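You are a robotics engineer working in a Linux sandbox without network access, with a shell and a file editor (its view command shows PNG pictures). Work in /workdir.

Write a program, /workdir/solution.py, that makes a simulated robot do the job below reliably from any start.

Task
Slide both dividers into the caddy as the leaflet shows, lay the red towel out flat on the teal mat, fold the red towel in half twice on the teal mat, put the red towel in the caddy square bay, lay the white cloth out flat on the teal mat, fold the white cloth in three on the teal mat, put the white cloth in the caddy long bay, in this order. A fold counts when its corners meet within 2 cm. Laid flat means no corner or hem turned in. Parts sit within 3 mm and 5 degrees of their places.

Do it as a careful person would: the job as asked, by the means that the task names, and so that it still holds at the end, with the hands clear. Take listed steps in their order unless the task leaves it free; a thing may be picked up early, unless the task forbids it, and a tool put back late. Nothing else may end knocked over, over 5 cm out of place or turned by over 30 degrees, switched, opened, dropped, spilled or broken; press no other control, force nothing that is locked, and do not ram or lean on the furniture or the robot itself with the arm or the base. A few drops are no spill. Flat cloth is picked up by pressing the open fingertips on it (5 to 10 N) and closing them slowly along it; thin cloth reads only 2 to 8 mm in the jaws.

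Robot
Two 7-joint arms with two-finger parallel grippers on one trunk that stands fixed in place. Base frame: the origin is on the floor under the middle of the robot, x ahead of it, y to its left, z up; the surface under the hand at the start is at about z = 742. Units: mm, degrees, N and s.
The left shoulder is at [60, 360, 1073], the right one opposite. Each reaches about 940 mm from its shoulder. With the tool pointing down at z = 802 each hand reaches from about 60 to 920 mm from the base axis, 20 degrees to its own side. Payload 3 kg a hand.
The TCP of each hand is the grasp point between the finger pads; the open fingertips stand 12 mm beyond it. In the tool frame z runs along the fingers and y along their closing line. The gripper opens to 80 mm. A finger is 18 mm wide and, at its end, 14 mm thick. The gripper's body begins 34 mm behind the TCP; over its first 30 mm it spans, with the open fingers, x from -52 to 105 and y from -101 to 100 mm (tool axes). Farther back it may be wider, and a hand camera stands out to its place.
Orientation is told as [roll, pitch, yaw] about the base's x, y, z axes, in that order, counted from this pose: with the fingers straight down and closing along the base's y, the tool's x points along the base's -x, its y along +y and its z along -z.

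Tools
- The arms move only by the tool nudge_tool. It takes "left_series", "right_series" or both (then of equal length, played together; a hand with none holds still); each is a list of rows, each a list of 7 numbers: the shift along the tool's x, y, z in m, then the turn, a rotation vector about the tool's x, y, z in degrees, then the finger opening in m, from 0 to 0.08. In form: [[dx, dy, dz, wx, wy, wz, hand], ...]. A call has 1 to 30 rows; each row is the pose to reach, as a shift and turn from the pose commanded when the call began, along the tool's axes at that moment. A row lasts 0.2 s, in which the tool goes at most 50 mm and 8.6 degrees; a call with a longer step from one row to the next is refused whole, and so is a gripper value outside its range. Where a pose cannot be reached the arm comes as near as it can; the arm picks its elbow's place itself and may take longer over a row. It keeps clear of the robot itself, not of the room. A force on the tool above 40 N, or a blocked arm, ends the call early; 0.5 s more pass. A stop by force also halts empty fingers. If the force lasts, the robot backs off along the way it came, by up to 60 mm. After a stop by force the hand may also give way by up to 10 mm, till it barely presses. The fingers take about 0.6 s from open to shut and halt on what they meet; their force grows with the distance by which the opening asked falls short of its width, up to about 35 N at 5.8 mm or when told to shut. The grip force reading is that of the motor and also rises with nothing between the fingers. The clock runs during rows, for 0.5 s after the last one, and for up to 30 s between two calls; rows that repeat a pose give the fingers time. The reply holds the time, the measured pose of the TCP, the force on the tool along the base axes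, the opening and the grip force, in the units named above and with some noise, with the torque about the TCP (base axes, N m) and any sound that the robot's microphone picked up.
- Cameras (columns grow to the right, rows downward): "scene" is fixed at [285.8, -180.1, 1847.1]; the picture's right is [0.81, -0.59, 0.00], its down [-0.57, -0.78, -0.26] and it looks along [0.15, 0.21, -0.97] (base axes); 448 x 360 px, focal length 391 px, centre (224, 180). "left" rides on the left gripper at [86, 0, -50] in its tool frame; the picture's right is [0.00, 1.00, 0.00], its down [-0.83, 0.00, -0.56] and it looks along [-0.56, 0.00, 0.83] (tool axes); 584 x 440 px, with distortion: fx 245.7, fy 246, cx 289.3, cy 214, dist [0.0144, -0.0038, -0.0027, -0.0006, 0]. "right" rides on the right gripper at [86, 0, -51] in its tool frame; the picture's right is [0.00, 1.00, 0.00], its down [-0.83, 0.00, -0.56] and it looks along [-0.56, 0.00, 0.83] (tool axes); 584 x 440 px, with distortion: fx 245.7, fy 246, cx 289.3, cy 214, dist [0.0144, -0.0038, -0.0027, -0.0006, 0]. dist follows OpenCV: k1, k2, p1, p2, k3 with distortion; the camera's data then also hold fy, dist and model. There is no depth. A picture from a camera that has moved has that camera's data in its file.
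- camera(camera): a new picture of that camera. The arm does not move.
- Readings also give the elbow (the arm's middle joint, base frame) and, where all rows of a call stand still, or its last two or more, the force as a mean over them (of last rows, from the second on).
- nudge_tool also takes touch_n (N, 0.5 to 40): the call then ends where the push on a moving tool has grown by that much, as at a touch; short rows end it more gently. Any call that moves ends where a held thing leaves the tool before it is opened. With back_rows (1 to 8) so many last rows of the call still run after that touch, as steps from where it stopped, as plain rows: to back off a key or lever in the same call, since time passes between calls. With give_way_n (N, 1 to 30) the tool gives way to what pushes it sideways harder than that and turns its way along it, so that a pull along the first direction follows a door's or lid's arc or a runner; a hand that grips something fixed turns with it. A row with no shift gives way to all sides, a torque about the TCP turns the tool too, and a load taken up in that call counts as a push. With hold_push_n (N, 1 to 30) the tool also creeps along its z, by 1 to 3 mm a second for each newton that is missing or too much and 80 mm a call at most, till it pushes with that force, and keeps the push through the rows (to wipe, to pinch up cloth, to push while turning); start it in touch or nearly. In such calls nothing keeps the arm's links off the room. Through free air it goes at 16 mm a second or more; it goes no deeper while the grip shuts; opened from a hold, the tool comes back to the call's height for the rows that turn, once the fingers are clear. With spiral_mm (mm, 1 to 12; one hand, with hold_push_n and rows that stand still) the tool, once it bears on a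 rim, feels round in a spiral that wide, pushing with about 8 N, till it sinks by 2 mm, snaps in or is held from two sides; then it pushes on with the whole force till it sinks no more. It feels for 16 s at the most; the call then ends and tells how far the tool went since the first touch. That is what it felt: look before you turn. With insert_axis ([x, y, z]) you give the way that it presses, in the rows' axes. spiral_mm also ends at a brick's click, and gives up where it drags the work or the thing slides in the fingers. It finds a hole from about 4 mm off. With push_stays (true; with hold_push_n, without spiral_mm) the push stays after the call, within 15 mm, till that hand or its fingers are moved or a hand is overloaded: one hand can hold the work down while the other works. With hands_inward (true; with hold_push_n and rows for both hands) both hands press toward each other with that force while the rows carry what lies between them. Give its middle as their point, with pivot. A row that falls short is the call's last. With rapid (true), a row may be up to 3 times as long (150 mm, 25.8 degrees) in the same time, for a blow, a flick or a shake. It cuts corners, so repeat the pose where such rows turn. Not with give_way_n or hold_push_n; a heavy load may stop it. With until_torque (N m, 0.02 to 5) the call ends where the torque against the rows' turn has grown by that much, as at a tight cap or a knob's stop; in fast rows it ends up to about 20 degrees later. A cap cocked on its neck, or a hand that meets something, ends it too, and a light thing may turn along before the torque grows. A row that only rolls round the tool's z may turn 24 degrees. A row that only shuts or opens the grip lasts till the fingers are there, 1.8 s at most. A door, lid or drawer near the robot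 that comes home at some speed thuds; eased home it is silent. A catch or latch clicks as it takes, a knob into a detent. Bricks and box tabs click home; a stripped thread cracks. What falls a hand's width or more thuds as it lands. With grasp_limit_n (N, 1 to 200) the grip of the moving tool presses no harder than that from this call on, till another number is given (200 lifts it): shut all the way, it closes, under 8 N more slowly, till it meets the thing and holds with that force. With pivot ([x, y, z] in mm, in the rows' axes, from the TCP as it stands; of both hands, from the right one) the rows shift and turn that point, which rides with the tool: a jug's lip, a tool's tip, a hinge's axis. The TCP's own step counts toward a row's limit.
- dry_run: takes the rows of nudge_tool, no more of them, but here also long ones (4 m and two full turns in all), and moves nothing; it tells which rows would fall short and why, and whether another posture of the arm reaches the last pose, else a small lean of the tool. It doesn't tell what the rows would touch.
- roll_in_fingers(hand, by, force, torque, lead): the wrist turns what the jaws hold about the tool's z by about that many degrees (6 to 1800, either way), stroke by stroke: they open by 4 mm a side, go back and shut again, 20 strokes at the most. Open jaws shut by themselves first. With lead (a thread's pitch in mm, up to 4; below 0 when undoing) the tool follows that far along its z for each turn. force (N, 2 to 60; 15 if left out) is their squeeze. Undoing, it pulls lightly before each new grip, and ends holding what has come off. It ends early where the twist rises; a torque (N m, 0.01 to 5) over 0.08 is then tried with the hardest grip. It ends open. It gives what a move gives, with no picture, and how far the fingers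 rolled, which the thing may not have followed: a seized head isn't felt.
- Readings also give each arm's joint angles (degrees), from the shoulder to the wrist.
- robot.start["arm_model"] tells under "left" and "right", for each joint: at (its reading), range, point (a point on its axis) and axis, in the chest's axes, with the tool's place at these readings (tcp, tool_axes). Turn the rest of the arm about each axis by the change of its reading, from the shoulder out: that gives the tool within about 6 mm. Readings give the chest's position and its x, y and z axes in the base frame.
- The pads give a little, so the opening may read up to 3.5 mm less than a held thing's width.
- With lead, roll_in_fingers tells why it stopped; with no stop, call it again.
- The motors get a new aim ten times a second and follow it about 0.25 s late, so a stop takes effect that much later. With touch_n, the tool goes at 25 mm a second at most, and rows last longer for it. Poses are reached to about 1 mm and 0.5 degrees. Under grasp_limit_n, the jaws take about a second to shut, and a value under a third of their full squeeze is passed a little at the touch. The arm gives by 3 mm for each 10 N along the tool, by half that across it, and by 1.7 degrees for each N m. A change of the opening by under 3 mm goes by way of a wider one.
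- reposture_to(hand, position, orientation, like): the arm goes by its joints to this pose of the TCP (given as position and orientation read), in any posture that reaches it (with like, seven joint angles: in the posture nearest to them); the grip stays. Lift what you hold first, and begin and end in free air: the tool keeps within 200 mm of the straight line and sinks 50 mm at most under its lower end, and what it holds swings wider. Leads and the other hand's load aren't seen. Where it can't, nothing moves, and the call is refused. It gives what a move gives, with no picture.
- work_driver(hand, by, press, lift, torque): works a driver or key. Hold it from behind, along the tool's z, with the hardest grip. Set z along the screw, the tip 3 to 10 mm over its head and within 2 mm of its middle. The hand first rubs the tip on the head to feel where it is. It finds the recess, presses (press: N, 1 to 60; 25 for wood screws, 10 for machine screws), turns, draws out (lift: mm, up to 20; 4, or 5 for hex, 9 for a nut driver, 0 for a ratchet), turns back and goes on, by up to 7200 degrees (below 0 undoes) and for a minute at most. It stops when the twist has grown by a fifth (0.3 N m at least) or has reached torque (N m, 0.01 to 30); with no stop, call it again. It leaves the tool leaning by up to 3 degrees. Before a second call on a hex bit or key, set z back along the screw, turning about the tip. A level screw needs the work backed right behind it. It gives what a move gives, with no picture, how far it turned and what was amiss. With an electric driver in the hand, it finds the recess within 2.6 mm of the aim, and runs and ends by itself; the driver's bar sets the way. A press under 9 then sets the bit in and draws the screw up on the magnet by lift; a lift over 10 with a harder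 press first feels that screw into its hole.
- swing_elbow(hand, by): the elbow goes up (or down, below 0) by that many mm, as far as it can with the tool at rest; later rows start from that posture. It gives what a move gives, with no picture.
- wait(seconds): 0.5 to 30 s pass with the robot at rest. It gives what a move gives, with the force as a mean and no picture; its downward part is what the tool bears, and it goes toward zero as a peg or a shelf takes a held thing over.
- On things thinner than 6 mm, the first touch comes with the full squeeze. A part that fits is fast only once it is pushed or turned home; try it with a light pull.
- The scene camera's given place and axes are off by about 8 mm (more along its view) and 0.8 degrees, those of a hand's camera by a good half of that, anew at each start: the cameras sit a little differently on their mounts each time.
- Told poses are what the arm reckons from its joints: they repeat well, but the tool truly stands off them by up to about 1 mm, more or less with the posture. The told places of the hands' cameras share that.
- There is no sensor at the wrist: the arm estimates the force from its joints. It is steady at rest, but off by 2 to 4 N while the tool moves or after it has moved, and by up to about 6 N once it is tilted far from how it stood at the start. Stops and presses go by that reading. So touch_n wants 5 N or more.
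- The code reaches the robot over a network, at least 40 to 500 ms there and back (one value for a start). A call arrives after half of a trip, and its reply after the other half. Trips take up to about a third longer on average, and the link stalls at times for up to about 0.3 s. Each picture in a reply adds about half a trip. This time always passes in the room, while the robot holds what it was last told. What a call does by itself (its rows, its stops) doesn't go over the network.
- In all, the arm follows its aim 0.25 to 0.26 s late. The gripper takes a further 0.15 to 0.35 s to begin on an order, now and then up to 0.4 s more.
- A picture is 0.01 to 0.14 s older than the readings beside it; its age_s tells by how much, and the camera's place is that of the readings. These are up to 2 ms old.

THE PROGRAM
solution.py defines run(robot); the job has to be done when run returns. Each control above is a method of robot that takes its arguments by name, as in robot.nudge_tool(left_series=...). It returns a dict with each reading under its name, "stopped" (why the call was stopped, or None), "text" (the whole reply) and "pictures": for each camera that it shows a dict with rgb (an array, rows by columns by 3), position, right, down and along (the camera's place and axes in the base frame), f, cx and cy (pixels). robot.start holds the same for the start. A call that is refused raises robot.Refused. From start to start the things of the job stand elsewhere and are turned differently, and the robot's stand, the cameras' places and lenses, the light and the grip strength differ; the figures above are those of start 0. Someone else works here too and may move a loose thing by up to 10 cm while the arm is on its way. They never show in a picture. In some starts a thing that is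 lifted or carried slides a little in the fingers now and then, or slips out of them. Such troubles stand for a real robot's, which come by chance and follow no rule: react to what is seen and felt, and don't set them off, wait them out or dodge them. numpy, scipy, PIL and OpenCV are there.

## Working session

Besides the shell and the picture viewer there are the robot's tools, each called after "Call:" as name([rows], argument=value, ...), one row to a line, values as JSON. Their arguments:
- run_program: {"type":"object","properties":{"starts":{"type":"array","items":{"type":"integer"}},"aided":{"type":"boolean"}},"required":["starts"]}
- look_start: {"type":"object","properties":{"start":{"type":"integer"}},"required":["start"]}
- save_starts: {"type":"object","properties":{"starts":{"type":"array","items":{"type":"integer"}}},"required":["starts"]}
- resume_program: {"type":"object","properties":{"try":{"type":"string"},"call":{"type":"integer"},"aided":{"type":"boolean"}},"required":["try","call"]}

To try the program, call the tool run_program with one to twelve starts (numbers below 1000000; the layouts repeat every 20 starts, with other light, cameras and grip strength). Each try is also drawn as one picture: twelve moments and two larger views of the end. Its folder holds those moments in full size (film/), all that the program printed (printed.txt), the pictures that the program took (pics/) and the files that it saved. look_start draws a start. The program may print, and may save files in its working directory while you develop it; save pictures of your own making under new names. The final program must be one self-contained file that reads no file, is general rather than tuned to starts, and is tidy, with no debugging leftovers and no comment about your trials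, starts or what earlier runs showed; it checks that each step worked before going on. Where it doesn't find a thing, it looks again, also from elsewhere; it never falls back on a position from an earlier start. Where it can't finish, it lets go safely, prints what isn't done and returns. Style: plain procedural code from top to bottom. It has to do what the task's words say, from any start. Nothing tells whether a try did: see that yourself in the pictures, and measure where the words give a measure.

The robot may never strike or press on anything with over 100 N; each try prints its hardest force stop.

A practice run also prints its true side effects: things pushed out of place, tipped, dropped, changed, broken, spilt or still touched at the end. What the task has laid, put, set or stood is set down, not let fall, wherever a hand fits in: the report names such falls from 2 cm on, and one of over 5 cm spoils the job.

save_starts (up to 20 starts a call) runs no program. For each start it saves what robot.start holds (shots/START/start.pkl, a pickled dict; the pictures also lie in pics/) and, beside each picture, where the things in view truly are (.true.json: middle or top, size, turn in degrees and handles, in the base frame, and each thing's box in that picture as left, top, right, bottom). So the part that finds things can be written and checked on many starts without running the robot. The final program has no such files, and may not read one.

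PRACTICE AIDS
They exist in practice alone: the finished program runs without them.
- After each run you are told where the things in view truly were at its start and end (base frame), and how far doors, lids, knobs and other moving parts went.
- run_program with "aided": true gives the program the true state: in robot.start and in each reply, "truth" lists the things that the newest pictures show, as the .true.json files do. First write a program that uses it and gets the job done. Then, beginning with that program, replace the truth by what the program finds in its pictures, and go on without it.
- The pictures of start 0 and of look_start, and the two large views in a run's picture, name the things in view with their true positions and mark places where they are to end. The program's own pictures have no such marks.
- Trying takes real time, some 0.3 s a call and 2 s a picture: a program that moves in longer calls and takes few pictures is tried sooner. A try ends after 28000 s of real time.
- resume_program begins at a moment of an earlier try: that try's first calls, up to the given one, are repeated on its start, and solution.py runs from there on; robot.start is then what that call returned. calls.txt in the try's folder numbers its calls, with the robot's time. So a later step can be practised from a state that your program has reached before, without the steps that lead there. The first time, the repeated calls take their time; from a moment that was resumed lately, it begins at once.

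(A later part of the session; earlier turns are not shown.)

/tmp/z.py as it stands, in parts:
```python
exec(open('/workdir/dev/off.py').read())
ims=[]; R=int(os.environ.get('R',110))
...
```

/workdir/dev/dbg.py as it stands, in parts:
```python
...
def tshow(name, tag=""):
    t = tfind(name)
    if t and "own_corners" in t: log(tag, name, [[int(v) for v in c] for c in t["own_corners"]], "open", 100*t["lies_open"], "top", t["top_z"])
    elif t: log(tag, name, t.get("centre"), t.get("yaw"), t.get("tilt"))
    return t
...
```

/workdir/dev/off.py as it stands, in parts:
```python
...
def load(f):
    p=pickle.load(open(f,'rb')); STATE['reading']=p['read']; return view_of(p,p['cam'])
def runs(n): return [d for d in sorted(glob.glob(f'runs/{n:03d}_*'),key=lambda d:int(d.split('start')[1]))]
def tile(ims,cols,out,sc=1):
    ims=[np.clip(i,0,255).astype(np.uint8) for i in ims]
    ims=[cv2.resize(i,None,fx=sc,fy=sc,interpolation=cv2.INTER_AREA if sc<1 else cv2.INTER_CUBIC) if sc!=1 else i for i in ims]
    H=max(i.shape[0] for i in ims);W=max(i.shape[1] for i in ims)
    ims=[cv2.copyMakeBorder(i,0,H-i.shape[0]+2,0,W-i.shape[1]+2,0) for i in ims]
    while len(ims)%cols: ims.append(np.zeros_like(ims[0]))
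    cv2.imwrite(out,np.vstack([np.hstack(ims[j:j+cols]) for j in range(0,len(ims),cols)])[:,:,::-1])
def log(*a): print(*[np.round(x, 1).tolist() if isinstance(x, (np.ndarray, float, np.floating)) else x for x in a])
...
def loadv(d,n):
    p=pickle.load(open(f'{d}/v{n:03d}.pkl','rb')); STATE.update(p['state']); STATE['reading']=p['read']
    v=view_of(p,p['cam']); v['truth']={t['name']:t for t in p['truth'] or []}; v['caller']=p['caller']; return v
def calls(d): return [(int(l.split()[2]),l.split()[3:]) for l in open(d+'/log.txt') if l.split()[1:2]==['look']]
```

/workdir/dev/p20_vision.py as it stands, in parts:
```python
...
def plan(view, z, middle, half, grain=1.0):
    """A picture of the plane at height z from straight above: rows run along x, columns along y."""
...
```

Call:
run_program(starts=[0,2,3,4,5,6,9,10,11,12,14,16], aided=true)

```text
start 0: the program ran to its end; ended at 727 s after 307 calls; force stops 4, the hardest at 40 N; side effects: none; picture: runs/027_start0/film.png
truly, at the start (base frame, mm): long divider middle [510.0, 476.0, 769.0], turned -90.0 degrees; short divider middle [510.0, 417.0, 769.0], turned -90.0 degrees; red towel middle [449.0, 309.0, 756.0], its own corners [[382.0, 377.0, 753.0], [386.0, 242.0, 742.0], [508.0, 230.0, 749.0], [533.0, 359.0, 741.0]], 31% lying open; teal mat top [525.0, 40.0, 742.0], turned -90.0 degrees; caddy square bay top [457.0, -232.0, 744.0], turned -90.0 degrees; white cloth middle [624.0, 300.0, 755.0], its own corners [[575.0, 381.0, 741.0], [577.0, 242.0, 741.0], [705.0, 211.0, 741.0], [681.0, 391.0, 741.0]], 36% lying open; caddy long bay top [510.0, -382.0, 744.0], turned -90.0 degrees; caddy middle [510.0, -295.0, 760.0], turned -90.0 degrees; leaflet middle [883.0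, -29.0, 873.0], turned -98.0 degrees
truly, at the end (base frame, mm): long divider middle [510.0, -316.0, 769.0], turned -90.0 degrees; short divider middle [555.0, -232.0, 769.0], turned -180.0 degrees; red towel middle [473.0, -242.0, 764.0], its own corners [[419.0, -197.0, 749.0], [416.0, -205.0, 745.0], [413.0, -300.0, 751.0], [480.0, -199.0, 746.0]], 24% lying open; teal mat top [525.0, 40.0, 742.0], turned -90.0 degrees; caddy square bay top [457.0, -232.0, 744.0], turned -90.0 degrees; white cloth middle [508.0, -365.0, 750.0], its own corners [[380.0, -409.0, 749.0], [623.0, -409.0, 745.0], [619.0, -335.0, 772.0], [384.0, -340.0, 760.0]], 34% lying open; caddy long bay top [510.0, -382.0, 744.0], turned -90.0 degrees; caddy middle [510.0, -295.0, 760.0], turned -90.0 degrees
FAILED there is no room for both hands on the edge

start 2: the program ran to its end; ended at 593 s after 275 calls; force stops 0; side effects: none; picture: runs/027_start2/film.png
truly, at the start (base frame, mm): long divider middle [510.0, 476.0, 769.0], turned -90.0 degrees; short divider middle [510.0, 417.0, 769.0], turned -90.0 degrees; red towel middle [449.0, 310.0, 756.0], its own corners [[382.0, 377.0, 753.0], [386.0, 243.0, 742.0], [508.0, 230.0, 749.0], [533.0, 359.0, 741.0]], 31% lying open; teal mat top [525.0, 40.0, 742.0], turned -90.0 degrees; caddy square bay top [458.0, -232.0, 744.0], turned -90.0 degrees; white cloth middle [624.0, 300.0, 755.0], its own corners [[575.0, 381.0, 741.0], [577.0, 242.0, 741.0], [705.0, 212.0, 741.0], [681.0, 391.0, 741.0]], 36% lying open; caddy long bay top [510.0, -382.0, 744.0], turned -90.0 degrees; caddy middle [510.0, -295.0, 760.0], turned -90.0 degrees
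truly, at the end (base frame, mm): long divider middle [510.0, -316.0, 769.0], turned -90.0 degrees; short divider middle [555.0, -232.0, 769.0], turned 180.0 degrees; red towel middle [450.0, -241.0, 768.0], its own corners [[506.0, -231.0, 748.0], [496.0, -278.0, 745.0], [406.0, -257.0, 745.0], [503.0, -224.0, 746.0]], 21% lying open; teal mat top [525.0, 40.0, 742.0], turned -90.0 degrees; caddy square bay top [458.0, -232.0, 744.0], turned -90.0 degrees; white cloth middle [509.0, -375.0, 750.0], its own corners [[378.0, -416.0, 745.0], [632.0, -394.0, 744.0], [629.0, -332.0, 767.0], [387.0, -340.0, 746.0]], 33% lying open; caddy long bay top [510.0, -382.0, 744.0], turned -90.0 degrees; caddy middle [510.0, -295.0, 760.0], turned -90.0 degrees
FAILED the fingers did not catch the cloth

start 3: the program ran to its end; ended at 636 s after 309 calls; force stops 0; side effects: none; picture: runs/027_start3/film.png
truly, at the start (base frame, mm): long divider middle [510.0, 476.0, 769.0], turned -90.0 degrees; short divider middle [510.0, 417.0, 769.0], turned -90.0 degrees; red towel middle [449.0, 309.0, 756.0], its own corners [[382.0, 377.0, 753.0], [386.0, 242.0, 742.0], [508.0, 230.0, 749.0], [533.0, 359.0, 741.0]], 31% lying open; teal mat top [525.0, 40.0, 742.0], turned -90.0 degrees; caddy square bay top [457.0, -232.0, 744.0], turned -90.0 degrees; white cloth middle [624.0, 300.0, 755.0], its own corners [[575.0, 381.0, 741.0], [577.0, 242.0, 741.0], [705.0, 211.0, 741.0], [681.0, 391.0, 741.0]], 36% lying open; caddy long bay top [510.0, -382.0, 744.0], turned -90.0 degrees; caddy middle [510.0, -295.0, 760.0], turned -90.0 degrees; leaflet middle [865.0, 2.0, 873.0], turned -102.0 degrees; stock carton middle [915.0, 500.0, 795.0], turned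 -94.0 degrees
truly, at the end (base frame, mm): long divider middle [511.0, -316.0, 769.0], turned -90.0 degrees; short divider middle [556.0, -232.0, 769.0], turned -180.0 degrees; red towel middle [452.0, -264.0, 767.0], its own corners [[433.0, -196.0, 750.0], [406.0, -214.0, 745.0], [395.0, -280.0, 745.0], [497.0, -295.0, 748.0]], 21% lying open; teal mat top [525.0, 40.0, 742.0], turned -90.0 degrees; caddy square bay top [458.0, -232.0, 744.0], turned -90.0 degrees; white cloth middle [511.0, -374.0, 750.0], its own corners [[378.0, -418.0, 745.0], [633.0, -401.0, 745.0], [635.0, -340.0, 765.0], [386.0, -342.0, 745.0]], 34% lying open; caddy long bay top [510.0, -382.0, 744.0], turned -90.0 degrees; caddy middle [510.0, -295.0, 760.0], turned -90.0 degrees
FAILED there is no room for both hands on the edge

start 4: the program ran to its end; ended at 723 s after 311 calls; force stops 1, the hardest at 40 N; side effects: none; picture: runs/027_start4/film.png
truly, at the start (base frame, mm): long divider middle [510.0, 476.0, 769.0], turned -90.0 degrees; short divider middle [510.0, 417.0, 769.0], turned -90.0 degrees; red towel middle [449.0, 310.0, 756.0], its own corners [[382.0, 377.0, 753.0], [386.0, 243.0, 742.0], [508.0, 230.0, 749.0], [533.0, 359.0, 741.0]], 31% lying open; teal mat top [525.0, 40.0, 742.0], turned -90.0 degrees; caddy square bay top [458.0, -232.0, 744.0], turned -90.0 degrees; white cloth middle [624.0, 300.0, 755.0], its own corners [[575.0, 381.0, 741.0], [577.0, 242.0, 741.0], [705.0, 212.0, 741.0], [681.0, 391.0, 741.0]], 36% lying open; caddy long bay top [510.0, -382.0, 744.0], turned -90.0 degrees; caddy middle [510.0, -295.0, 760.0], turned -90.0 degrees
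truly, at the end (base frame, mm): long divider middle [496.0, -130.0, 765.0], turned -90.0 degrees; short divider middle [555.0, -233.0, 769.0], turned 180.0 degrees; red towel middle [421.0, -215.0, 767.0], its own corners [[483.0, -281.0, 752.0], [466.0, -172.0, 745.0], [456.0, -148.0, 756.0], [462.0, -265.0, 745.0]], 25% lying open; teal mat top [525.0, 40.0, 742.0], turned -90.0 degrees; caddy square bay top [458.0, -232.0, 744.0], turned -90.0 degrees; white cloth middle [508.0, -392.0, 754.0], its own corners [[383.0, -444.0, 781.0], [621.0, -410.0, 785.0], [629.0, -350.0, 745.0], [379.0, -352.0, 745.0]], 37% lying open; caddy long bay top [510.0, -382.0, 744.0], turned -90.0 degrees; caddy middle [510.0, -295.0, 760.0], turned -90.0 degrees; leaflet middle [881.0, -134.0, 873.0], turned -95.0 degrees
FAILED the fingers did not catch the cloth

start 5: the program ran to its end; ended at 724 s after 317 calls; force stops 0; side effects: none; picture: runs/027_start5/film.png
truly, at the start (base frame, mm): long divider middle [510.0, 476.0, 769.0], turned -90.0 degrees; short divider middle [510.0, 417.0, 769.0], turned -90.0 degrees; red towel middle [449.0, 310.0, 756.0], its own corners [[382.0, 377.0, 753.0], [386.0, 243.0, 742.0], [508.0, 230.0, 749.0], [533.0, 359.0, 741.0]], 31% lying open; teal mat top [525.0, 40.0, 742.0], turned -90.0 degrees; caddy square bay top [458.0, -232.0, 744.0], turned -90.0 degrees; white cloth middle [624.0, 300.0, 755.0], its own corners [[575.0, 381.0, 741.0], [577.0, 242.0, 741.0], [705.0, 212.0, 741.0], [681.0, 391.0, 741.0]], 36% lying open; caddy long bay top [510.0, -382.0, 744.0], turned -90.0 degrees; caddy middle [510.0, -295.0, 760.0], turned -90.0 degrees; leaflet middle [880.0, 42.0, 873.0], turned -87.0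 degrees
truly, at the end (base frame, mm): long divider middle [510.0, -316.0, 769.0], turned -90.0 degrees; short divider middle [556.0, -232.0, 769.0], turned -180.0 degrees; red towel middle [453.0, -227.0, 767.0], its own corners [[522.0, -240.0, 762.0], [405.0, -285.0, 746.0], [413.0, -257.0, 745.0], [516.0, -224.0, 760.0]], 18% lying open; teal mat top [525.0, 40.0, 742.0], turned -90.0 degrees; caddy square bay top [458.0, -232.0, 744.0], turned -90.0 degrees; white cloth middle [512.0, -385.0, 755.0], its own corners [[383.0, -334.0, 745.0], [635.0, -344.0, 747.0], [634.0, -441.0, 751.0], [390.0, -432.0, 760.0]], 39% lying open; caddy long bay top [510.0, -382.0, 744.0], turned -90.0 degrees; caddy middle [510.0, -295.0, 760.0], turned -90.0 degrees
FAILED the fingers did not catch the cloth

start 6: the program ran to its end; ended at 653 s after 308 calls; force stops 1, the hardest at 40 N; side effects: none; picture: runs/027_start6/film.png
truly, at the start (base frame, mm): long divider middle [510.0, 476.0, 769.0], turned -90.0 degrees; short divider middle [510.0, 417.0, 769.0], turned -90.0 degrees; red towel middle [449.0, 309.0, 756.0], its own corners [[382.0, 377.0, 753.0], [386.0, 242.0, 742.0], [508.0, 230.0, 749.0], [533.0, 359.0, 741.0]], 31% lying open; teal mat top [525.0, 40.0, 742.0], turned -90.0 degrees; caddy square bay top [457.0, -232.0, 744.0], turned -90.0 degrees; white cloth middle [624.0, 300.0, 755.0], its own corners [[575.0, 381.0, 741.0], [577.0, 242.0, 741.0], [705.0, 211.0, 741.0], [681.0, 391.0, 741.0]], 36% lying open; caddy long bay top [510.0, -382.0, 744.0], turned -90.0 degrees; leaflet middle [825.0, 55.0, 873.0], turned -90.0 degrees; caddy middle [510.0, -295.0, 760.0], turned -90.0 degrees
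truly, at the end (base frame, mm): long divider middle [510.0, -316.0, 769.0], turned -90.0 degrees; short divider middle [555.0, -233.0, 769.0], turned 180.0 degrees; red towel middle [438.0, -224.0, 767.0], its own corners [[466.0, -269.0, 747.0], [407.0, -187.0, 745.0], [459.0, -208.0, 745.0], [469.0, -268.0, 745.0]], 17% lying open; teal mat top [525.0, 40.0, 742.0], turned -90.0 degrees; caddy square bay top [457.0, -232.0, 744.0], turned -90.0 degrees; white cloth middle [526.0, -366.0, 760.0], its own corners [[493.0, -253.0, 745.0], [648.0, -360.0, 750.0], [640.0, -414.0, 754.0], [389.0, -387.0, 754.0]], 46% lying open; caddy long bay top [510.0, -382.0, 744.0], turned -90.0 degrees; caddy middle [510.0, -295.0, 760.0], turned -90.0 degrees
FAILED the fingers did not catch the cloth

start 9: the program ran to its end; ended at 608 s after 282 calls; force stops 1, the hardest at 40 N; side effects: none; picture: runs/027_start9/film.png
truly, at the start (base frame, mm): long divider middle [510.0, 476.0, 769.0], turned -90.0 degrees; short divider middle [510.0, 417.0, 769.0], turned -90.0 degrees; red towel middle [449.0, 309.0, 756.0], its own corners [[382.0, 377.0, 753.0], [386.0, 242.0, 742.0], [508.0, 230.0, 749.0], [533.0, 359.0, 741.0]], 31% lying open; teal mat top [525.0, 40.0, 742.0], turned -90.0 degrees; caddy square bay top [457.0, -232.0, 744.0], turned -90.0 degrees; white cloth middle [624.0, 300.0, 755.0], its own corners [[575.0, 381.0, 741.0], [577.0, 242.0, 741.0], [705.0, 211.0, 741.0], [681.0, 391.0, 741.0]], 36% lying open; caddy long bay top [510.0, -382.0, 744.0], turned -90.0 degrees; leaflet middle [867.0, -61.0, 873.0], turned -94.0 degrees; caddy middle [510.0, -295.0, 760.0], turned -90.0 degrees
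truly, at the end (base frame, mm): long divider middle [510.0, -316.0, 769.0], turned -90.0 degrees; short divider middle [555.0, -232.0, 769.0], turned -180.0 degrees; red towel middle [451.0, -226.0, 766.0], its own corners [[440.0, -243.0, 814.0], [435.0, -239.0, 745.0], [459.0, -241.0, 745.0], [511.0, -222.0, 778.0]], 21% lying open; teal mat top [525.0, 40.0, 742.0], turned -90.0 degrees; caddy square bay top [457.0, -232.0, 744.0], turned -90.0 degrees; white cloth middle [511.0, -372.0, 748.0], its own corners [[382.0, -395.0, 745.0], [634.0, -382.0, 745.0], [637.0, -329.0, 748.0], [383.0, -333.0, 746.0]], 38% lying open; caddy long bay top [510.0, -382.0, 744.0], turned -90.0 degrees; caddy middle [510.0, -295.0, 760.0], turned -90.0 degrees
FAILED the fingers did not catch the cloth

start 10: the program crashed; ended at 376 s after 165 calls; force stops 1, the hardest at 40 N; side effects: wipe towel is still touched; picture: runs/027_start10/film.png
truly, at the start (base frame, mm): long divider middle [510.0, 476.0, 769.0], turned -90.0 degrees; short divider middle [510.0, 417.0, 769.0], turned -90.0 degrees; red towel middle [449.0, 309.0, 756.0], its own corners [[382.0, 377.0, 753.0], [386.0, 242.0, 742.0], [508.0, 230.0, 749.0], [533.0, 359.0, 741.0]], 31% lying open; teal mat top [525.0, 40.0, 742.0], turned -90.0 degrees; caddy square bay top [457.0, -232.0, 744.0], turned -90.0 degrees; white cloth middle [624.0, 300.0, 755.0], its own corners [[575.0, 381.0, 741.0], [577.0, 242.0, 741.0], [705.0, 211.0, 741.0], [681.0, 391.0, 741.0]], 36% lying open; caddy long bay top [510.0, -382.0, 744.0], turned -90.0 degrees; caddy middle [510.0, -295.0, 760.0], turned -90.0 degrees; stock carton middle [915.0, 500.0, 795.0], turned -94.0 degrees
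truly, at the end (base frame, mm): long divider middle [511.0, -315.0, 769.0], turned -90.0 degrees; short divider middle [556.0, -232.0, 769.0], turned -180.0 degrees; red towel middle [532.0, -243.0, 836.0], its own corners [[500.0, -192.0, 952.0], [564.0, -186.0, 745.0], [558.0, -201.0, 745.0], [453.0, -309.0, 888.0]], 22% lying open; teal mat top [525.0, 40.0, 742.0], turned -90.0 degrees; caddy square bay top [457.0, -232.0, 744.0], turned -90.0 degrees; white cloth middle [624.0, 300.0, 755.0], its own corners [[575.0, 381.0, 741.0], [576.0, 242.0, 741.0], [705.0, 211.0, 741.0], [681.0, 391.0, 741.0]], 36% lying open; caddy long bay top [510.0, -382.0, 744.0], turned -90.0 degrees; caddy middle [510.0, -295.0, 760.0], turned -90.0 degrees; leaflet middle [810.0, -96.0, 873.0], turned -100.0 degrees
Traceback (most recent call last):
  File "solution.py", line 1652, in run
    (do_red if col=='red' else do_white)()
    ~~~~~~~~~~~~~~~~~~~~~~~~~~~~~~~~~~~~^^
  File "solution.py", line 1553, in do_red
    stow_square(cloth)
    ~~~~~~~~~~~^^^^^^^
  File "solution.py", line 1503, in stow_square
    carry(together(*points[1:]), step=12.0, rest=1)
    ~~~~~^^^^^^^^^^^^^^^^^^^^^^^^^^^^^^^^^^^^^^^^^^
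  File "solution.py", line 1158, in carry
    why = move(goals, step, rest)
  File "solution.py", line 168, in move
    why = play(paths, **options)
  File "solution.py", line 120, in play
    STATE["reading"] = STATE["robot"].nudge_tool(**series, **options)
                       ~~~~~~~~~~~~~~~~~~~~~~~~~^^^^^^^^^^^^^^^^^^^^^
Refused: row 1 steps farther than a row can; nothing moved

start 11: the program ran to its end; ended at 703 s after 309 calls; force stops 1, the hardest at 40 N; side effects: none; picture: runs/027_start11/film.png
truly, at the start (base frame, mm): long divider middle [510.0, 476.0, 769.0], turned -90.0 degrees; short divider middle [510.0, 417.0, 769.0], turned -90.0 degrees; red towel middle [449.0, 310.0, 756.0], its own corners [[382.0, 377.0, 753.0], [386.0, 243.0, 742.0], [508.0, 230.0, 749.0], [533.0, 359.0, 741.0]], 31% lying open; teal mat top [525.0, 40.0, 742.0], turned -90.0 degrees; caddy square bay top [458.0, -232.0, 744.0], turned -90.0 degrees; white cloth middle [624.0, 300.0, 755.0], its own corners [[575.0, 381.0, 741.0], [577.0, 242.0, 741.0], [705.0, 212.0, 741.0], [681.0, 391.0, 741.0]], 36% lying open; caddy long bay top [510.0, -382.0, 744.0], turned -90.0 degrees; caddy middle [510.0, -295.0, 760.0], turned -90.0 degrees
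truly, at the end (base frame, mm): long divider middle [510.0, -316.0, 769.0], turned -90.0 degrees; short divider middle [555.0, -231.0, 769.0], turned 180.0 degrees; red towel middle [456.0, -218.0, 770.0], its own corners [[431.0, -248.0, 759.0], [441.0, -211.0, 745.0], [380.0, -188.0, 745.0], [492.0, -256.0, 746.0]], 18% lying open; teal mat top [525.0, 40.0, 742.0], turned -90.0 degrees; caddy square bay top [458.0, -232.0, 744.0], turned -90.0 degrees; white cloth middle [496.0, -376.0, 755.0], its own corners [[364.0, -348.0, 745.0], [485.0, -325.0, 750.0], [634.0, -342.0, 745.0], [390.0, -340.0, 752.0]], 38% lying open; caddy long bay top [510.0, -382.0, 744.0], turned -90.0 degrees; caddy middle [510.0, -295.0, 760.0], turned -90.0 degrees; leaflet middle [816.0, -131.0, 873.0], turned -101.0 degrees
FAILED the fingers did not catch the cloth

start 12: the program ran to its end; ended at 542 s after 259 calls; force stops 0; side effects: none; picture: runs/027_start12/film.png
truly, at the start (base frame, mm): long divider middle [510.0, 476.0, 769.0], turned -90.0 degrees; short divider middle [510.0, 417.0, 769.0], turned -90.0 degrees; red towel middle [449.0, 309.0, 756.0], its own corners [[382.0, 377.0, 753.0], [386.0, 242.0, 742.0], [508.0, 230.0, 749.0], [533.0, 359.0, 741.0]], 31% lying open; teal mat top [525.0, 40.0, 742.0], turned -90.0 degrees; caddy square bay top [457.0, -232.0, 744.0], turned -90.0 degrees; white cloth middle [624.0, 300.0, 755.0], its own corners [[575.0, 381.0, 741.0], [577.0, 242.0, 741.0], [705.0, 211.0, 741.0], [681.0, 391.0, 741.0]], 36% lying open; caddy long bay top [510.0, -382.0, 744.0], turned -90.0 degrees; caddy middle [510.0, -295.0, 760.0], turned -90.0 degrees; leaflet middle [869.0, -6.0, 873.0], turned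 -98.0 degrees
truly, at the end (base frame, mm): long divider middle [510.0, -316.0, 769.0], turned -90.0 degrees; short divider middle [556.0, -231.0, 769.0], turned -180.0 degrees; red towel middle [452.0, -219.0, 765.0], its own corners [[483.0, -281.0, 745.0], [431.0, -204.0, 747.0], [458.0, -243.0, 745.0], [467.0, -248.0, 756.0]], 25% lying open; teal mat top [525.0, 40.0, 742.0], turned -90.0 degrees; caddy square bay top [457.0, -232.0, 744.0], turned -90.0 degrees; white cloth middle [431.0, 61.0, 748.0], its own corners [[421.0, 202.0, 742.0], [391.0, -56.0, 743.0], [470.0, -69.0, 746.0], [470.0, 179.0, 743.0]], 36% lying open; caddy long bay top [510.0, -382.0, 744.0], turned -90.0 degrees; caddy middle [510.0, -295.0, 760.0], turned -90.0 degrees; leaflet middle [869.0, -6.0, 873.0], turned -98.0 degrees
FAILED the fingers did not catch the cloth
FAILED there is no room for both hands on the edge

start 14: the program ran to its end; ended at 561 s after 278 calls; force stops 0; side effects: none; picture: runs/027_start14/film.png
truly, at the start (base frame, mm): long divider middle [510.0, 476.0, 769.0], turned -90.0 degrees; short divider middle [510.0, 417.0, 769.0], turned -90.0 degrees; red towel middle [449.0, 310.0, 756.0], its own corners [[382.0, 377.0, 753.0], [386.0, 243.0, 742.0], [508.0, 230.0, 749.0], [533.0, 359.0, 741.0]], 31% lying open; teal mat top [525.0, 40.0, 742.0], turned -90.0 degrees; caddy square bay top [458.0, -232.0, 744.0], turned -90.0 degrees; white cloth middle [624.0, 300.0, 755.0], its own corners [[575.0, 381.0, 741.0], [577.0, 242.0, 741.0], [705.0, 212.0, 741.0], [681.0, 391.0, 741.0]], 36% lying open; caddy long bay top [510.0, -382.0, 744.0], turned -90.0 degrees; caddy middle [510.0, -295.0, 760.0], turned -90.0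 degrees; leaflet middle [870.0, -83.0, 873.0], turned -95.0 degrees
truly, at the end (base frame, mm): long divider middle [510.0, -315.0, 769.0], turned -90.0 degrees; short divider middle [556.0, -232.0, 769.0], turned -180.0 degrees; red towel middle [453.0, -230.0, 766.0], its own corners [[483.0, -258.0, 788.0], [463.0, -281.0, 745.0], [462.0, -283.0, 746.0], [460.0, -208.0, 805.0]], 20% lying open; teal mat top [525.0, 40.0, 742.0], turned -90.0 degrees; caddy square bay top [458.0, -232.0, 744.0], turned -90.0 degrees; white cloth middle [523.0, -379.0, 755.0], its own corners [[436.0, -384.0, 745.0], [621.0, -348.0, 764.0], [636.0, -442.0, 755.0], [396.0, -438.0, 759.0]], 43% lying open; caddy long bay top [510.0, -382.0, 744.0], turned -90.0 degrees; caddy middle [510.0, -295.0, 760.0], turned -90.0 degrees; leaflet middle [870.0, -83.0, 873.0], turned -95.0 degrees
FAILED the fingers did not catch the cloth

start 16: the program ran to its end; ended at 636 s after 297 calls; force stops 0; side effects: none; picture: runs/027_start16/film.png
truly, at the start (base frame, mm): long divider middle [510.0, 476.0, 769.0], turned -90.0 degrees; short divider middle [510.0, 417.0, 769.0], turned -90.0 degrees; red towel middle [449.0, 310.0, 756.0], its own corners [[382.0, 377.0, 753.0], [386.0, 243.0, 742.0], [508.0, 230.0, 749.0], [533.0, 359.0, 741.0]], 31% lying open; teal mat top [525.0, 40.0, 742.0], turned -90.0 degrees; caddy square bay top [458.0, -232.0, 744.0], turned -90.0 degrees; white cloth middle [624.0, 300.0, 755.0], its own corners [[575.0, 381.0, 741.0], [577.0, 242.0, 741.0], [705.0, 212.0, 741.0], [681.0, 391.0, 741.0]], 36% lying open; caddy long bay top [510.0, -382.0, 744.0], turned -90.0 degrees; caddy middle [510.0, -295.0, 760.0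], turned -90.0 degrees
truly, at the end (base frame, mm): long divider middle [511.0, -318.0, 786.0], turned -90.0 degrees; short divider middle [556.0, -232.0, 788.0], turned -180.0 degrees; red towel middle [446.0, -265.0, 765.0], its own corners [[538.0, -229.0, 749.0], [467.0, -272.0, 745.0], [391.0, -201.0, 745.0], [468.0, -190.0, 745.0]], 23% lying open; teal mat top [525.0, 40.0, 742.0], turned -90.0 degrees; caddy square bay top [459.0, -233.0, 744.0], turned -90.0 degrees; white cloth middle [494.0, -368.0, 764.0], its own corners [[364.0, -344.0, 764.0], [552.0, -291.0, 770.0], [628.0, -387.0, 762.0], [387.0, -408.0, 757.0]], 43% lying open; caddy long bay top [512.0, -382.0, 744.0], turned -90.0 degrees; caddy middle [511.0, -295.0, 760.0], turned -90.0 degrees
FAILED there is no room for both hands on the edge
```

```bash
cd /workdir; python3 dev/brief.py 27
```

```text
0 
  red{flip:0,drop:40,tilt:20,foldh:18,fall:0,over:0,stow:1,stowh:24,insets:(13,6)} [156x154g23a28 31%] LAY (2.8 3.6) [264x188g29a66 68%] LAY (2.6 2.8) [262x252g11a91 100%] SMOOTH [267x262g12a95 100%] j (2.2 2.6) 
   F1 266x134g12a48 miss [ 3 14] flat[1 7] G107.6 (2.8) (1.6) 
   F2 266x135g37a45 max 265/264 [[248,-87,21],[16,6,5],[0,0,1],[248,-38,9]] top 789.0 G-3.96 FAILED there is no room for both hands on the edge (2.8) 
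  white{flip:0,drop:40,stow:1,stowh:24,bite:(34,34,48,48)} [177x166g51a32 36%] FETCH (2.2) [216x163g44a36 41%] LAY (0.0) (2.2) (2.2) [250x248g20a81 86%] SMOOTH [260x253g10a89 95%] LAY j j j (1.6 1.6) [266x254g20a86 91%] (2.0 1.8) 
   F1 262x93g16a30 L[69,-7,13] R[64,-1,20] top 770.0 G219.2 (3.6 2.8) 
   END  L[69,-3,11] R[74,4,27] top 772.0 at[ 501 -373]
2 
  red{flip:1,drop:24,tilt:0,foldh:14,fall:1,over:0,stow:1,stowh:32,insets:(13,6)} [156x154g23a28 31%] LAY (2.5 4.3) [267x183g38a61 65%] LAY (2.9 2.9) [265x258g15a95 99%] (2.5 2.5) 
   F1 268x137g18a49 miss [ 8 18] flat[2 8] G108.3 (2.9) (0.0) (0.0) (0.0) FAILED the fingers did not catch the cloth (10.8) 
  white{flip:0,drop:40,stow:1,stowh:24,bite:(34,34,44,48)} [177x167g51a33 36%] FETCH (2.5) [191x184g44a37 40%] LAY (2.2) (2.2) [257x256g10a91 94%] SMOOTH [268x262g15a96 100%] (2.5 1.8) 
   F1 264x101g15a35 L[66,-14,2] R[68,0,8] top 760.0 G223.4 (3.2 5.0) 
   END  L[76,-8,1] R[62,3,23] top 774.0 at[ 506 -370]
3 
  red{flip:1,drop:40,tilt:10,foldh:24,fall:1,over:0,stow:1,stowh:24,insets:(10,6)} [157x154g24a28 31%] LAY (3.1 6.8) [268x198g16a71 75%] LAY (2.5 2.7) [265x242g21a86 92%] SMOOTH [265x248g24a87 93%] LAY (2.7 2.7) [261x261g15a95 99%] (2.9 2.7) 
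   F1 267x136g16a49 miss [16 17] flat[ 9 10] G108.5 (3.1) (1.8) 
   F2 268x136g28a46 max 274/273 [[259,-85,18],[16,-8,20],[0,0,3],[251,-31,5]] top 790.0 G-3.95 FAILED there is no room for both hands on the edge (2.3) 
  white{flip:0,drop:48,stow:1,stowh:24,bite:(34,34,48,48)} [178x166g51a33 36%] FETCH (2.9) [186x178g74a34 38%] LAY (0.0) (0.0) (2.0) (2.3) [263x244g8a90 94%] SMOOTH [267x256g16a92 95%] (2.2 2.2) 
   F1 265x100g21a34 L[74,-2,3] R[75,4,13] top 759.0 G222.5 (3.1 2.7) 
   END  L[76,-7,0] R[61,-1,20] top 773.0 at[ 508 -375]
4 STOP:row 21 (left hand): the held thing left the tool; the commanded  
  red{flip:0,drop:40,tilt:0,foldh:36,fall:1,over:-2,stow:1,stowh:32,insets:(10,6)} [156x153g23a28 31%] LAY (3.0 3.2) [264x190g47a60 63%] LAY (2.5 2.8) [265x252g12a91 96%] SMOOTH [269x260g14a95 100%] j (0.0 2.5) j (0.0) (2.8) 
   F1 271x134g12a49 miss [ 8 14] flat[ 5 11] G108.8 (3.0) (0.0) (0.0) (0.0) FAILED the fingers did not catch the cloth (3.0) 
  white{flip:1,drop:36,stow:-1,stowh:24,bite:(34,34,48,48)} [179x170g51a33 36%] FETCH (2.5) [198x188g66a38 41%] FETCH (2.8) [223x157g65a34 37%] LAY (2.0) (2.0) W150 W158 [272x257g15a94 98%] STOP:row 5 (left hand): the held thing left the tool; the commanded p (0.2 1.8) (2.5) 
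   F1 262x98g23a32 L[-72,2,-7] R[-51,-3,-9] top 766.0 G222.2 (3.0 2.5) 
   END  L[92,4,-36] R[60,-7,-40] top 786.0 at[ 503 -389]
5 
  red{flip:1,drop:24,tilt:20,foldh:18,fall:0,over:0,stow:1,stowh:24,insets:(13,6)} [158x153g23a28 31%] LAY (3.0 3.5) [258x191g31a63 67%] LAY (2.0 2.8) [261x240g18a85 91%] SMOOTH [262x242g18a86 93%] LAY (2.8 3.0) [260x256g10a94 99%] j STOP:row 5 (left hand): the held thing left the tool; the commanded p (0.0 3.0) (3.0) 
   F1 266x133g14a48 miss [15 22] flat[ 6 13] G105.5 (3.5) (0.0) (0.0) (0.0) FAILED the fingers did not catch the cloth (5.0) 
  white{flip:0,drop:40,stow:-1,stowh:24,bite:(34,34,44,48)} [175x166g50a32 36%] FETCH (2.5) [183x182g48a36 41%] LAY (2.2) (2.2) [254x250g16a84 88%] SMOOTH [262x256g13a91 98%] j (2.0 2.0) 
   F1 261x94g13a33 L[70,-11,2] R[80,2,18] top 764.0 G217.9 (3.0 3.0) 
   END  L[-98,-7,15] R[-97,0,4] top 781.0 at[ 510 -387]
6 STOP:row 8 (left hand): the force on the tool passed its limit at 40  
  red{flip:1,drop:40,tilt:0,foldh:14,fall:1,over:0,stow:1,stowh:32,insets:(13,6)} [158x154g24a28 31%] LAY (2.4 8.1) [265x180g27a59 63%] LAY (2.7 2.4) [260x238g14a85 91%] SMOOTH [262x242g20a85 92%] LAY (2.7 2.4) [262x259g16a94 98%] j (0.0 2.4) (2.7) 
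   F1 269x124g18a45 miss [16 29] flat[ 4 26] G91.1 (2.4) (0.0) (0.0) (0.0) FAILED the fingers did not catch the cloth (4.2) 
  white{flip:0,drop:40,stow:-1,stowh:24,bite:(34,34,48,48)} [175x165g50a32 36%] FETCH (2.4) [210x163g48a36 40%] LAY (1.8 2.1) [257x255g13a89 96%] SMOOTH [265x264g13a95 100%] (2.1 1.8) 
   F1 262x104g19a35 L[68,-8,2] R[65,-2,1] top 760.0 G220.1 (11.7 2.7) 
   END  L[-134,103,9] R[-54,7,4] top 805.0 at[ 542 -353]
9 
  red{flip:0,drop:40,tilt:10,foldh:24,fall:1,over:0,stow:-1,stowh:24,insets:(10,6)} [157x154g23a28 31%] LAY (2.6 3.3) [267x190g38a62 66%] LAY (2.6 2.8) [262x251g12a90 96%] SMOOTH j [268x260g13a95 100%] (2.5 2.6) 
   F1 272x135g13a49 miss [ 8 15] flat[ 7 11] G108.0 (3.4) (0.0) (0.0) (0.0) FAILED the fingers did not catch the cloth (4.1) 
  white{flip:0,drop:48,stow:1,stowh:24,bite:(34,34,48,48)} [178x170g50a33 36%] FETCH (3.1) [187x169g55a34 37%] LAY (2.2) (2.1) [264x255g13a92 95%] SMOOTH [266x264g10a97 100%] (2.1 1.6) 
   F1 265x101g16a35 L[68,-7,1] R[63,-5,0] top 758.0 G225.1 (11.6 3.1) 
   END  L[62,0,1] R[53,-2,3] top 761.0 at[ 509 -359]
10 STOP:row 9 (left hand): the force on the tool passed its limit at 40  
  red{flip:1,drop:24,tilt:0,foldh:36,fall:1,over:-2,stow:-1,stowh:32,insets:(10,6)} [156x153g23a28 31%] LAY j (2.5 3.1) [263x187g44a58 62%] LAY (2.5 2.5) [259x257g17a92 98%] j (2.3 2.5) 
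   F1 266x135g10a48 miss [ 7 10] flat[ 6 10] G108.5 (2.9) (2.1) 
   F2 261x136g21a46 max 254/254 [[22,4,7],[-230,21,9],[-226,27,10],[0,0,5]] top 776.0 G96.6 (10.5) (1.9)
11 STOP:row 8 (left hand): the force on the tool passed its limit at 40  
  red{flip:1,drop:40,tilt:20,foldh:18,fall:0,over:0,stow:-1,stowh:24,insets:(13,6)} [157x154g23a28 31%] LAY (2.6 6.6) [272x174g41a54 58%] LAY (2.6 2.3) [262x258g10a94 100%] (2.3 2.3) 
   F1 265x136g13a48 miss [ 8 15] flat[ 8 11] G106.4 (3.6) (2.6) 
   F2 259x135g12a47 max 255/255 [[254,-2,6],[0,0,2],[5,5,2],[253,-19,10]] top 767.0 G100.6 (4.3) (0.0) (0.0) (0.0) FAILED the fingers did not catch the cloth (7.9) 
  white{flip:0,drop:40,stow:1,stowh:24,bite:(34,34,48,48)} [175x165g50a32 36%] FETCH (2.0) [184x161g40a33 38%] LAY (2.0) (2.3) [260x248g26a86 90%] SMOOTH [268x258g16a94 99%] j (0.0 1.7) (2.0) 
   F1 270x102g25a35 L[56,-14,1] R[87,-8,6] top 773.0 G224.7 (4.0 2.3) 
   END  L[8,-26,7] R[-16,-149,-5] top 778.0 at[ 468 -338]
12 
  red{flip:0,drop:40,tilt:0,foldh:14,fall:1,over:0,stow:-1,stowh:32,insets:(13,6)} [156x153g23a28 31%] LAY (2.9 3.7) [263x182g29a61 65%] LAY (2.6 2.6) [262x245g6a90 96%] SMOOTH [262x261g12a95 100%] j (2.4 2.6) 
   F1 266x132g10a48 miss [4 7] flat[2 4] G104.5 (3.4) (0.0) (0.0) (0.0) FAILED the fingers did not catch the cloth (3.4) 
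  white{flip:0,drop:40,stow:-1,stowh:24,bite:(34,34,48,48)} [177x166g50a33 36%] FETCH (2.1) [185x179g53a37 40%] LAY (1.9) (1.9) [261x250g14a89 94%] SMOOTH [263x260g11a94 100%] j (1.9 1.8) 
   F1 268x96g27a32 L[50,-18,1] R[79,-5,3] top 767.0 G-3.47 FAILED there is no room for both hands on the edge
14 
  red{flip:1,drop:24,tilt:10,foldh:24,fall:1,over:0,stow:-1,stowh:24,insets:(10,6)} [155x153g22a28 31%] LAY (2.8 10.0) [262x189g31a59 64%] LAY (2.4 2.6) [260x260g18a94 100%] j (2.8 2.8) 
   F1 264x136g15a48 miss [15 27] flat[ 8 22] G109.9 (3.2) STOP:row 5 (left hand): the held thing left the tool; the commanded p (0.0) STOP:row 6 (left hand): the held thing left the tool; the commanded p (0.0) (0.0) FAILED the fingers did not catch the cloth (4.0) 
  white{flip:0,drop:48,stow:-1,stowh:24,bite:(34,34,44,48)} [176x166g50a32 36%] FETCH (1.8) [179x170g34a35 39%] LAY (1.8) (2.0) [261x255g18a91 98%] SMOOTH [264x261g16a95 100%] (2.2 2.0) 
   F1 260x102g18a34 L[69,-6,1] R[72,0,0] top 760.0 G222.2 (12.0 2.0) 
   END  L[-54,40,14] R[-94,-15,-9] top 783.0 at[ 522 -403]
16 
  red{flip:1,drop:40,tilt:0,foldh:36,fall:1,over:-2,stow:-1,stowh:32,insets:(10,6)} [155x152g23a28 31%] LAY (2.6 4.4) [261x183g42a56 60%] LAY (2.6 2.6) [261x258g18a93 100%] (2.6 2.2) 
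   F1 266x135g23a48 miss [ 9 21] flat[2 9] G109.3 (2.6) (0.4) (0.0) (1.5) 
   F2 254x131g30a43 max 244/244 [[16,-9,10],[-226,2,10],[-214,8,28],[0,0,2]] top 780.0 G-3.85 FAILED there is no room for both hands on the edge (2.6) 
  white{flip:1,drop:36,stow:-1,stowh:24,bite:(34,34,48,48)} [175x167g50a32 36%] FETCH (2.2) [219x170g47a40 45%] LAY (1.9) (2.2) [248x230g34a70 75%] LAY (2.2 2.2) [262x258g14a93 100%] j (0.0 1.5) (2.2) 
   F1 262x98g18a33 L[64,-5,1] R[81,-1,0] top 761.0 G220.8 (3.3 2.2) 
   END  L[-64,-23,-7] R[-96,-76,-8] top 826.0 at[ 482 -357]
```

```bash
cd /workdir; cat /tmp/z.py; cat /tmp/t.py; grep -A14 " F1 " runs/027_start9/log.txt | head -22 | cut -c1-200; ls runs/027_start9/t_* | head -5;  python3 - <<'E'
exec(open('/workdir/dev/off.py').read())
ims=[]
for d in runs(27):
    L=[l.split() for l in open(d+'/log.txt')]
    for i,l in enumerate(L):
        if l[1:2]==['CLOTH'] and l[3]=='F1':
            v=loadv(d,int(l[2])); txt=' '.join(l); mid=np.array(eval(txt[txt.index('[',2):txt.index(']',txt.index('[',2))+1]))
            c=plan(v,744,mid,160,1.0); im=np.clip(c['rgb']*1.3,0,255).astype(np.uint8).copy()
            for p in v['truth']['red towel']['own_corners']: cv2.circle(im,tuple(int(x) for x in ((np.array(p[:2])-c['origin']))[::-1]),2,(0,255,0))
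            for m in L[i:i+5]:
                if m[1]=='GRIPS':
                    for g in re.findall(r'\[([-\d.]+), ([-\d.]+)\]',' '.join(m)): cv2.circle(im,tuple(int(x) for x in (np.array(g,float)-c['origin'])[::-1]),9,(255,255,0))
            im=im[::-1,::-1].copy(); cv2.putText(im,d[-7:],(2,11),0,0.4,(255,255,0),1); ims.append(im); break
tile(ims,4,'v/a.png')
E
```

```text
exec(open('/workdir/dev/off.py').read())
ims=[]; R=int(os.environ.get('R',110))
for a in sys.argv[1:]:
    for f in sorted(glob.glob('runs/'+a)):
        im=np.array(pickle.load(open(f,'rb'))['rgb']).astype(np.float32)[310-R:310+int(R*0.8),289-R:289+R]
        im=255*(im/255)**0.65
        im=cv2.resize(im,None,fx=int(os.environ.get('W',280))/2/R,fy=int(os.environ.get('W',280))/2/R,interpolation=cv2.INTER_CUBIC); im=np.clip(im,0,255).astype(np.uint8)
        cv2.putText(im,f.split('start')[1][:-4],(2,12),0,0.45,(255,255,0),1); ims.append(im)
tile(ims,int(os.environ.get('C',4)),'v/b.png')
exec(open('/workdir/dev/off.py').read())
ims=[]
for a in sys.argv[1:]:
    for f in sorted(glob.glob('runs/'+a)):
        if f.endswith('.pkl'): im=np.array(pickle.load(open(f,'rb'))['rgb'])
        else: im=cv2.imread(f)[:,:,::-1]
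        im=cv2.resize(np.ascontiguousarray(im),(int(os.environ.get('W',390)),int(int(os.environ.get('W',390))*im.shape[0]/im.shape[1])),interpolation=cv2.INTER_AREA)
        cv2.putText(im,f.split('start')[1][:22],(2,12),0,0.45,(255,255,0),1); ims.append(im)
tile(ims,int(os.environ.get('C',3)),'v/b.png')
[267|499] CLOTH 9 F1 [517.0, 49.6] 45.5 LxW 271.8 134.9 gap 13.2 area% 49.2
[267|499]  red towel [[571, 185, 756], [390, 2, 747], [384, -2, 743], [564, 177, 746]] open 54.0 top 756.0
[267|499] GRIPS [551.6, 152.4] [624.7, 72.8] 108.0
[270|501] swung left [-8, -28, -9, 155, -5, 52, -42] 
[273|504] swung right [34, 46, 4, 73, -4, 63, -95] 
[284|521] pinched r: [625.9, 73.9, 756.3] [2.8, 0.1, 135.5] F[2.5, 2.0, 7.7] w3.9 g3.2 
[286|528] raised 3.4 edge
[289|537] swung left [22, 9, -6, 134, 5, 38, -32] 
[300|567] pinched l: [554.5, 153.7, 755.5] [-3.0, -0.3, -44.1] F[2.5, 6.3, 8.1] w0.0 g18.8 
[302|574] raised 0.0 edge
[312|599] pinched l: [554.4, 154.7, 755.1] [-2.2, -0.2, -44.2] F[6.7, 6.2, 9.1] w0.0 g18.8 
[314|607] raised 0.0 edge
[323|633] pinched l: [554.5, 153.9, 755.7] [-2.8, -0.3, -44.2] F[5.4, 3.2, 9.5] w0.0 g18.6 
[326|639] raised 0.0 edge
[331|652] FAILED the fingers did not catch the cloth
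--
[550|1164] CLOTH 18 F1 [435.0, 58.5] -89.2 LxW 264.7 101.4 gap 16.5 area% 35.0
[550|1164]  white cloth [[403, 191, 743], [407, -67, 743], [471, -72, 743], [472, 184, 744]] open 38.0 top 758.0
[550|1164] GRIPS [421.8, 169.3] [421.7, -55.8] 225.1
[554|1167] swung left [16, 0, 9, 145, 1, 38, -65] 
[557|1170] swung right [55, 8, -18, 136, 5, 37, -57] 
[568|1207] pinched l: [425.6, 168.5, 756.7] [-1.6, -0.2, -88.9] F[4.5, -1.9, 8.2] w12.1 g20.7 r: [424.3, -54.7, 756.5] [1.7, 0.1, 90.5] F[8.1, -0.7, 8.6] w4.3 g7.5 
runs/027_start9/t_0283_r0.pkl
runs/027_start9/t_0299_l0.pkl
runs/027_start9/t_0311_l0.pkl
runs/027_start9/t_0323_l0.pkl
runs/027_start9/t_0372_l0.pkl
```

View /workdir/v/a.png

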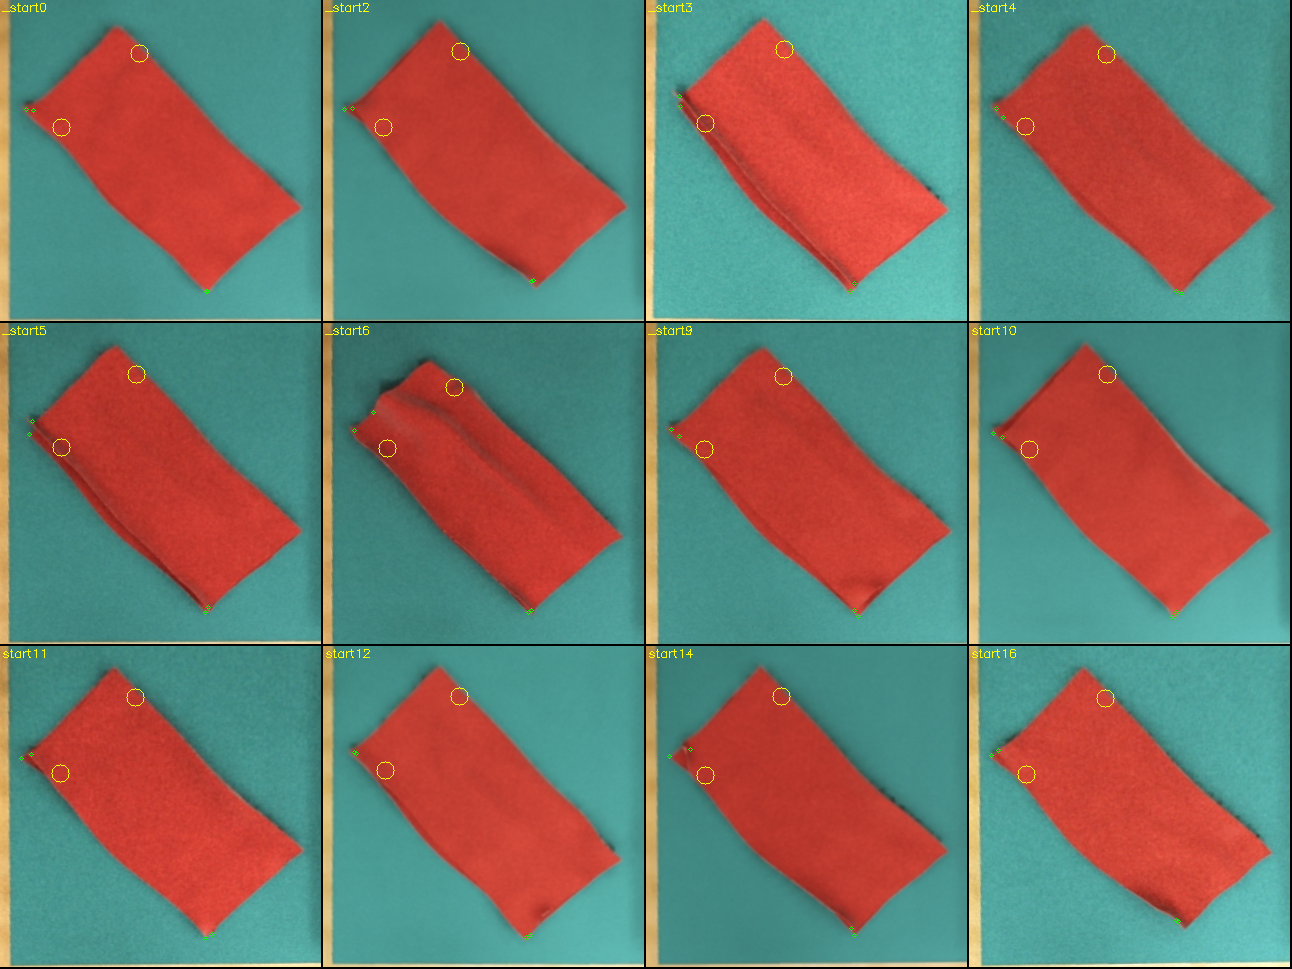

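```bash
cd /workdir; ls runs/027_start{0,11,12,10}/t_* | xargs -n1 basename | tr '\n' ' '; python3 - <<'E'
exec(open('/workdir/dev/off.py').read())
fs=[]
for s in (9,12,11,0):
    fs+=sorted(glob.glob(f'runs/027_start{s}/t_*'))[:4]
ims=[]
for f in fs:
    im=np.array(pickle.load(open(f,'rb'))['rgb']).astype(np.float32)[90:400,110:470]; im=255*(im/255)**0.7
    im=cv2.resize(im,None,fx=0.88,fy=0.88); im=np.clip(im,0,255).astype(np.uint8); cv2.putText(im,f.split('start')[1][:-4],(2,12),0,0.45,(255,255,0),1); ims.append(im)
tile(ims,4,'v/b.png')
E
```

```text
t_0320_r0.pkl t_0339_l0.pkl t_0343_l2.pkl t_0343_r2.pkl t_0385_l0.pkl t_0680_l0.pkl t_0680_r0.pkl t_0687_l1.pkl t_0687_r1.pkl t_0706_l2.pkl t_0706_r2.pkl t_0282_r0.pkl t_0300_l0.pkl t_0303_l2.pkl t_0303_r2.pkl t_0337_r0.pkl t_0357_l0.pkl t_0362_l1.pkl t_0362_r1.pkl t_0279_r0.pkl t_0296_l0.pkl t_0300_l2.pkl t_0300_r2.pkl t_0331_r0.pkl t_0351_l0.pkl t_0365_l0.pkl t_0378_l0.pkl t_0430_l0.pkl t_0654_l0.pkl t_0654_r0.pkl t_0659_l1.pkl t_0659_r1.pkl t_0678_l2.pkl t_0678_r2.pkl t_0274_r0.pkl t_0289_l0.pkl t_0300_l0.pkl t_0311_l0.pkl t_0363_l0.pkl 
```

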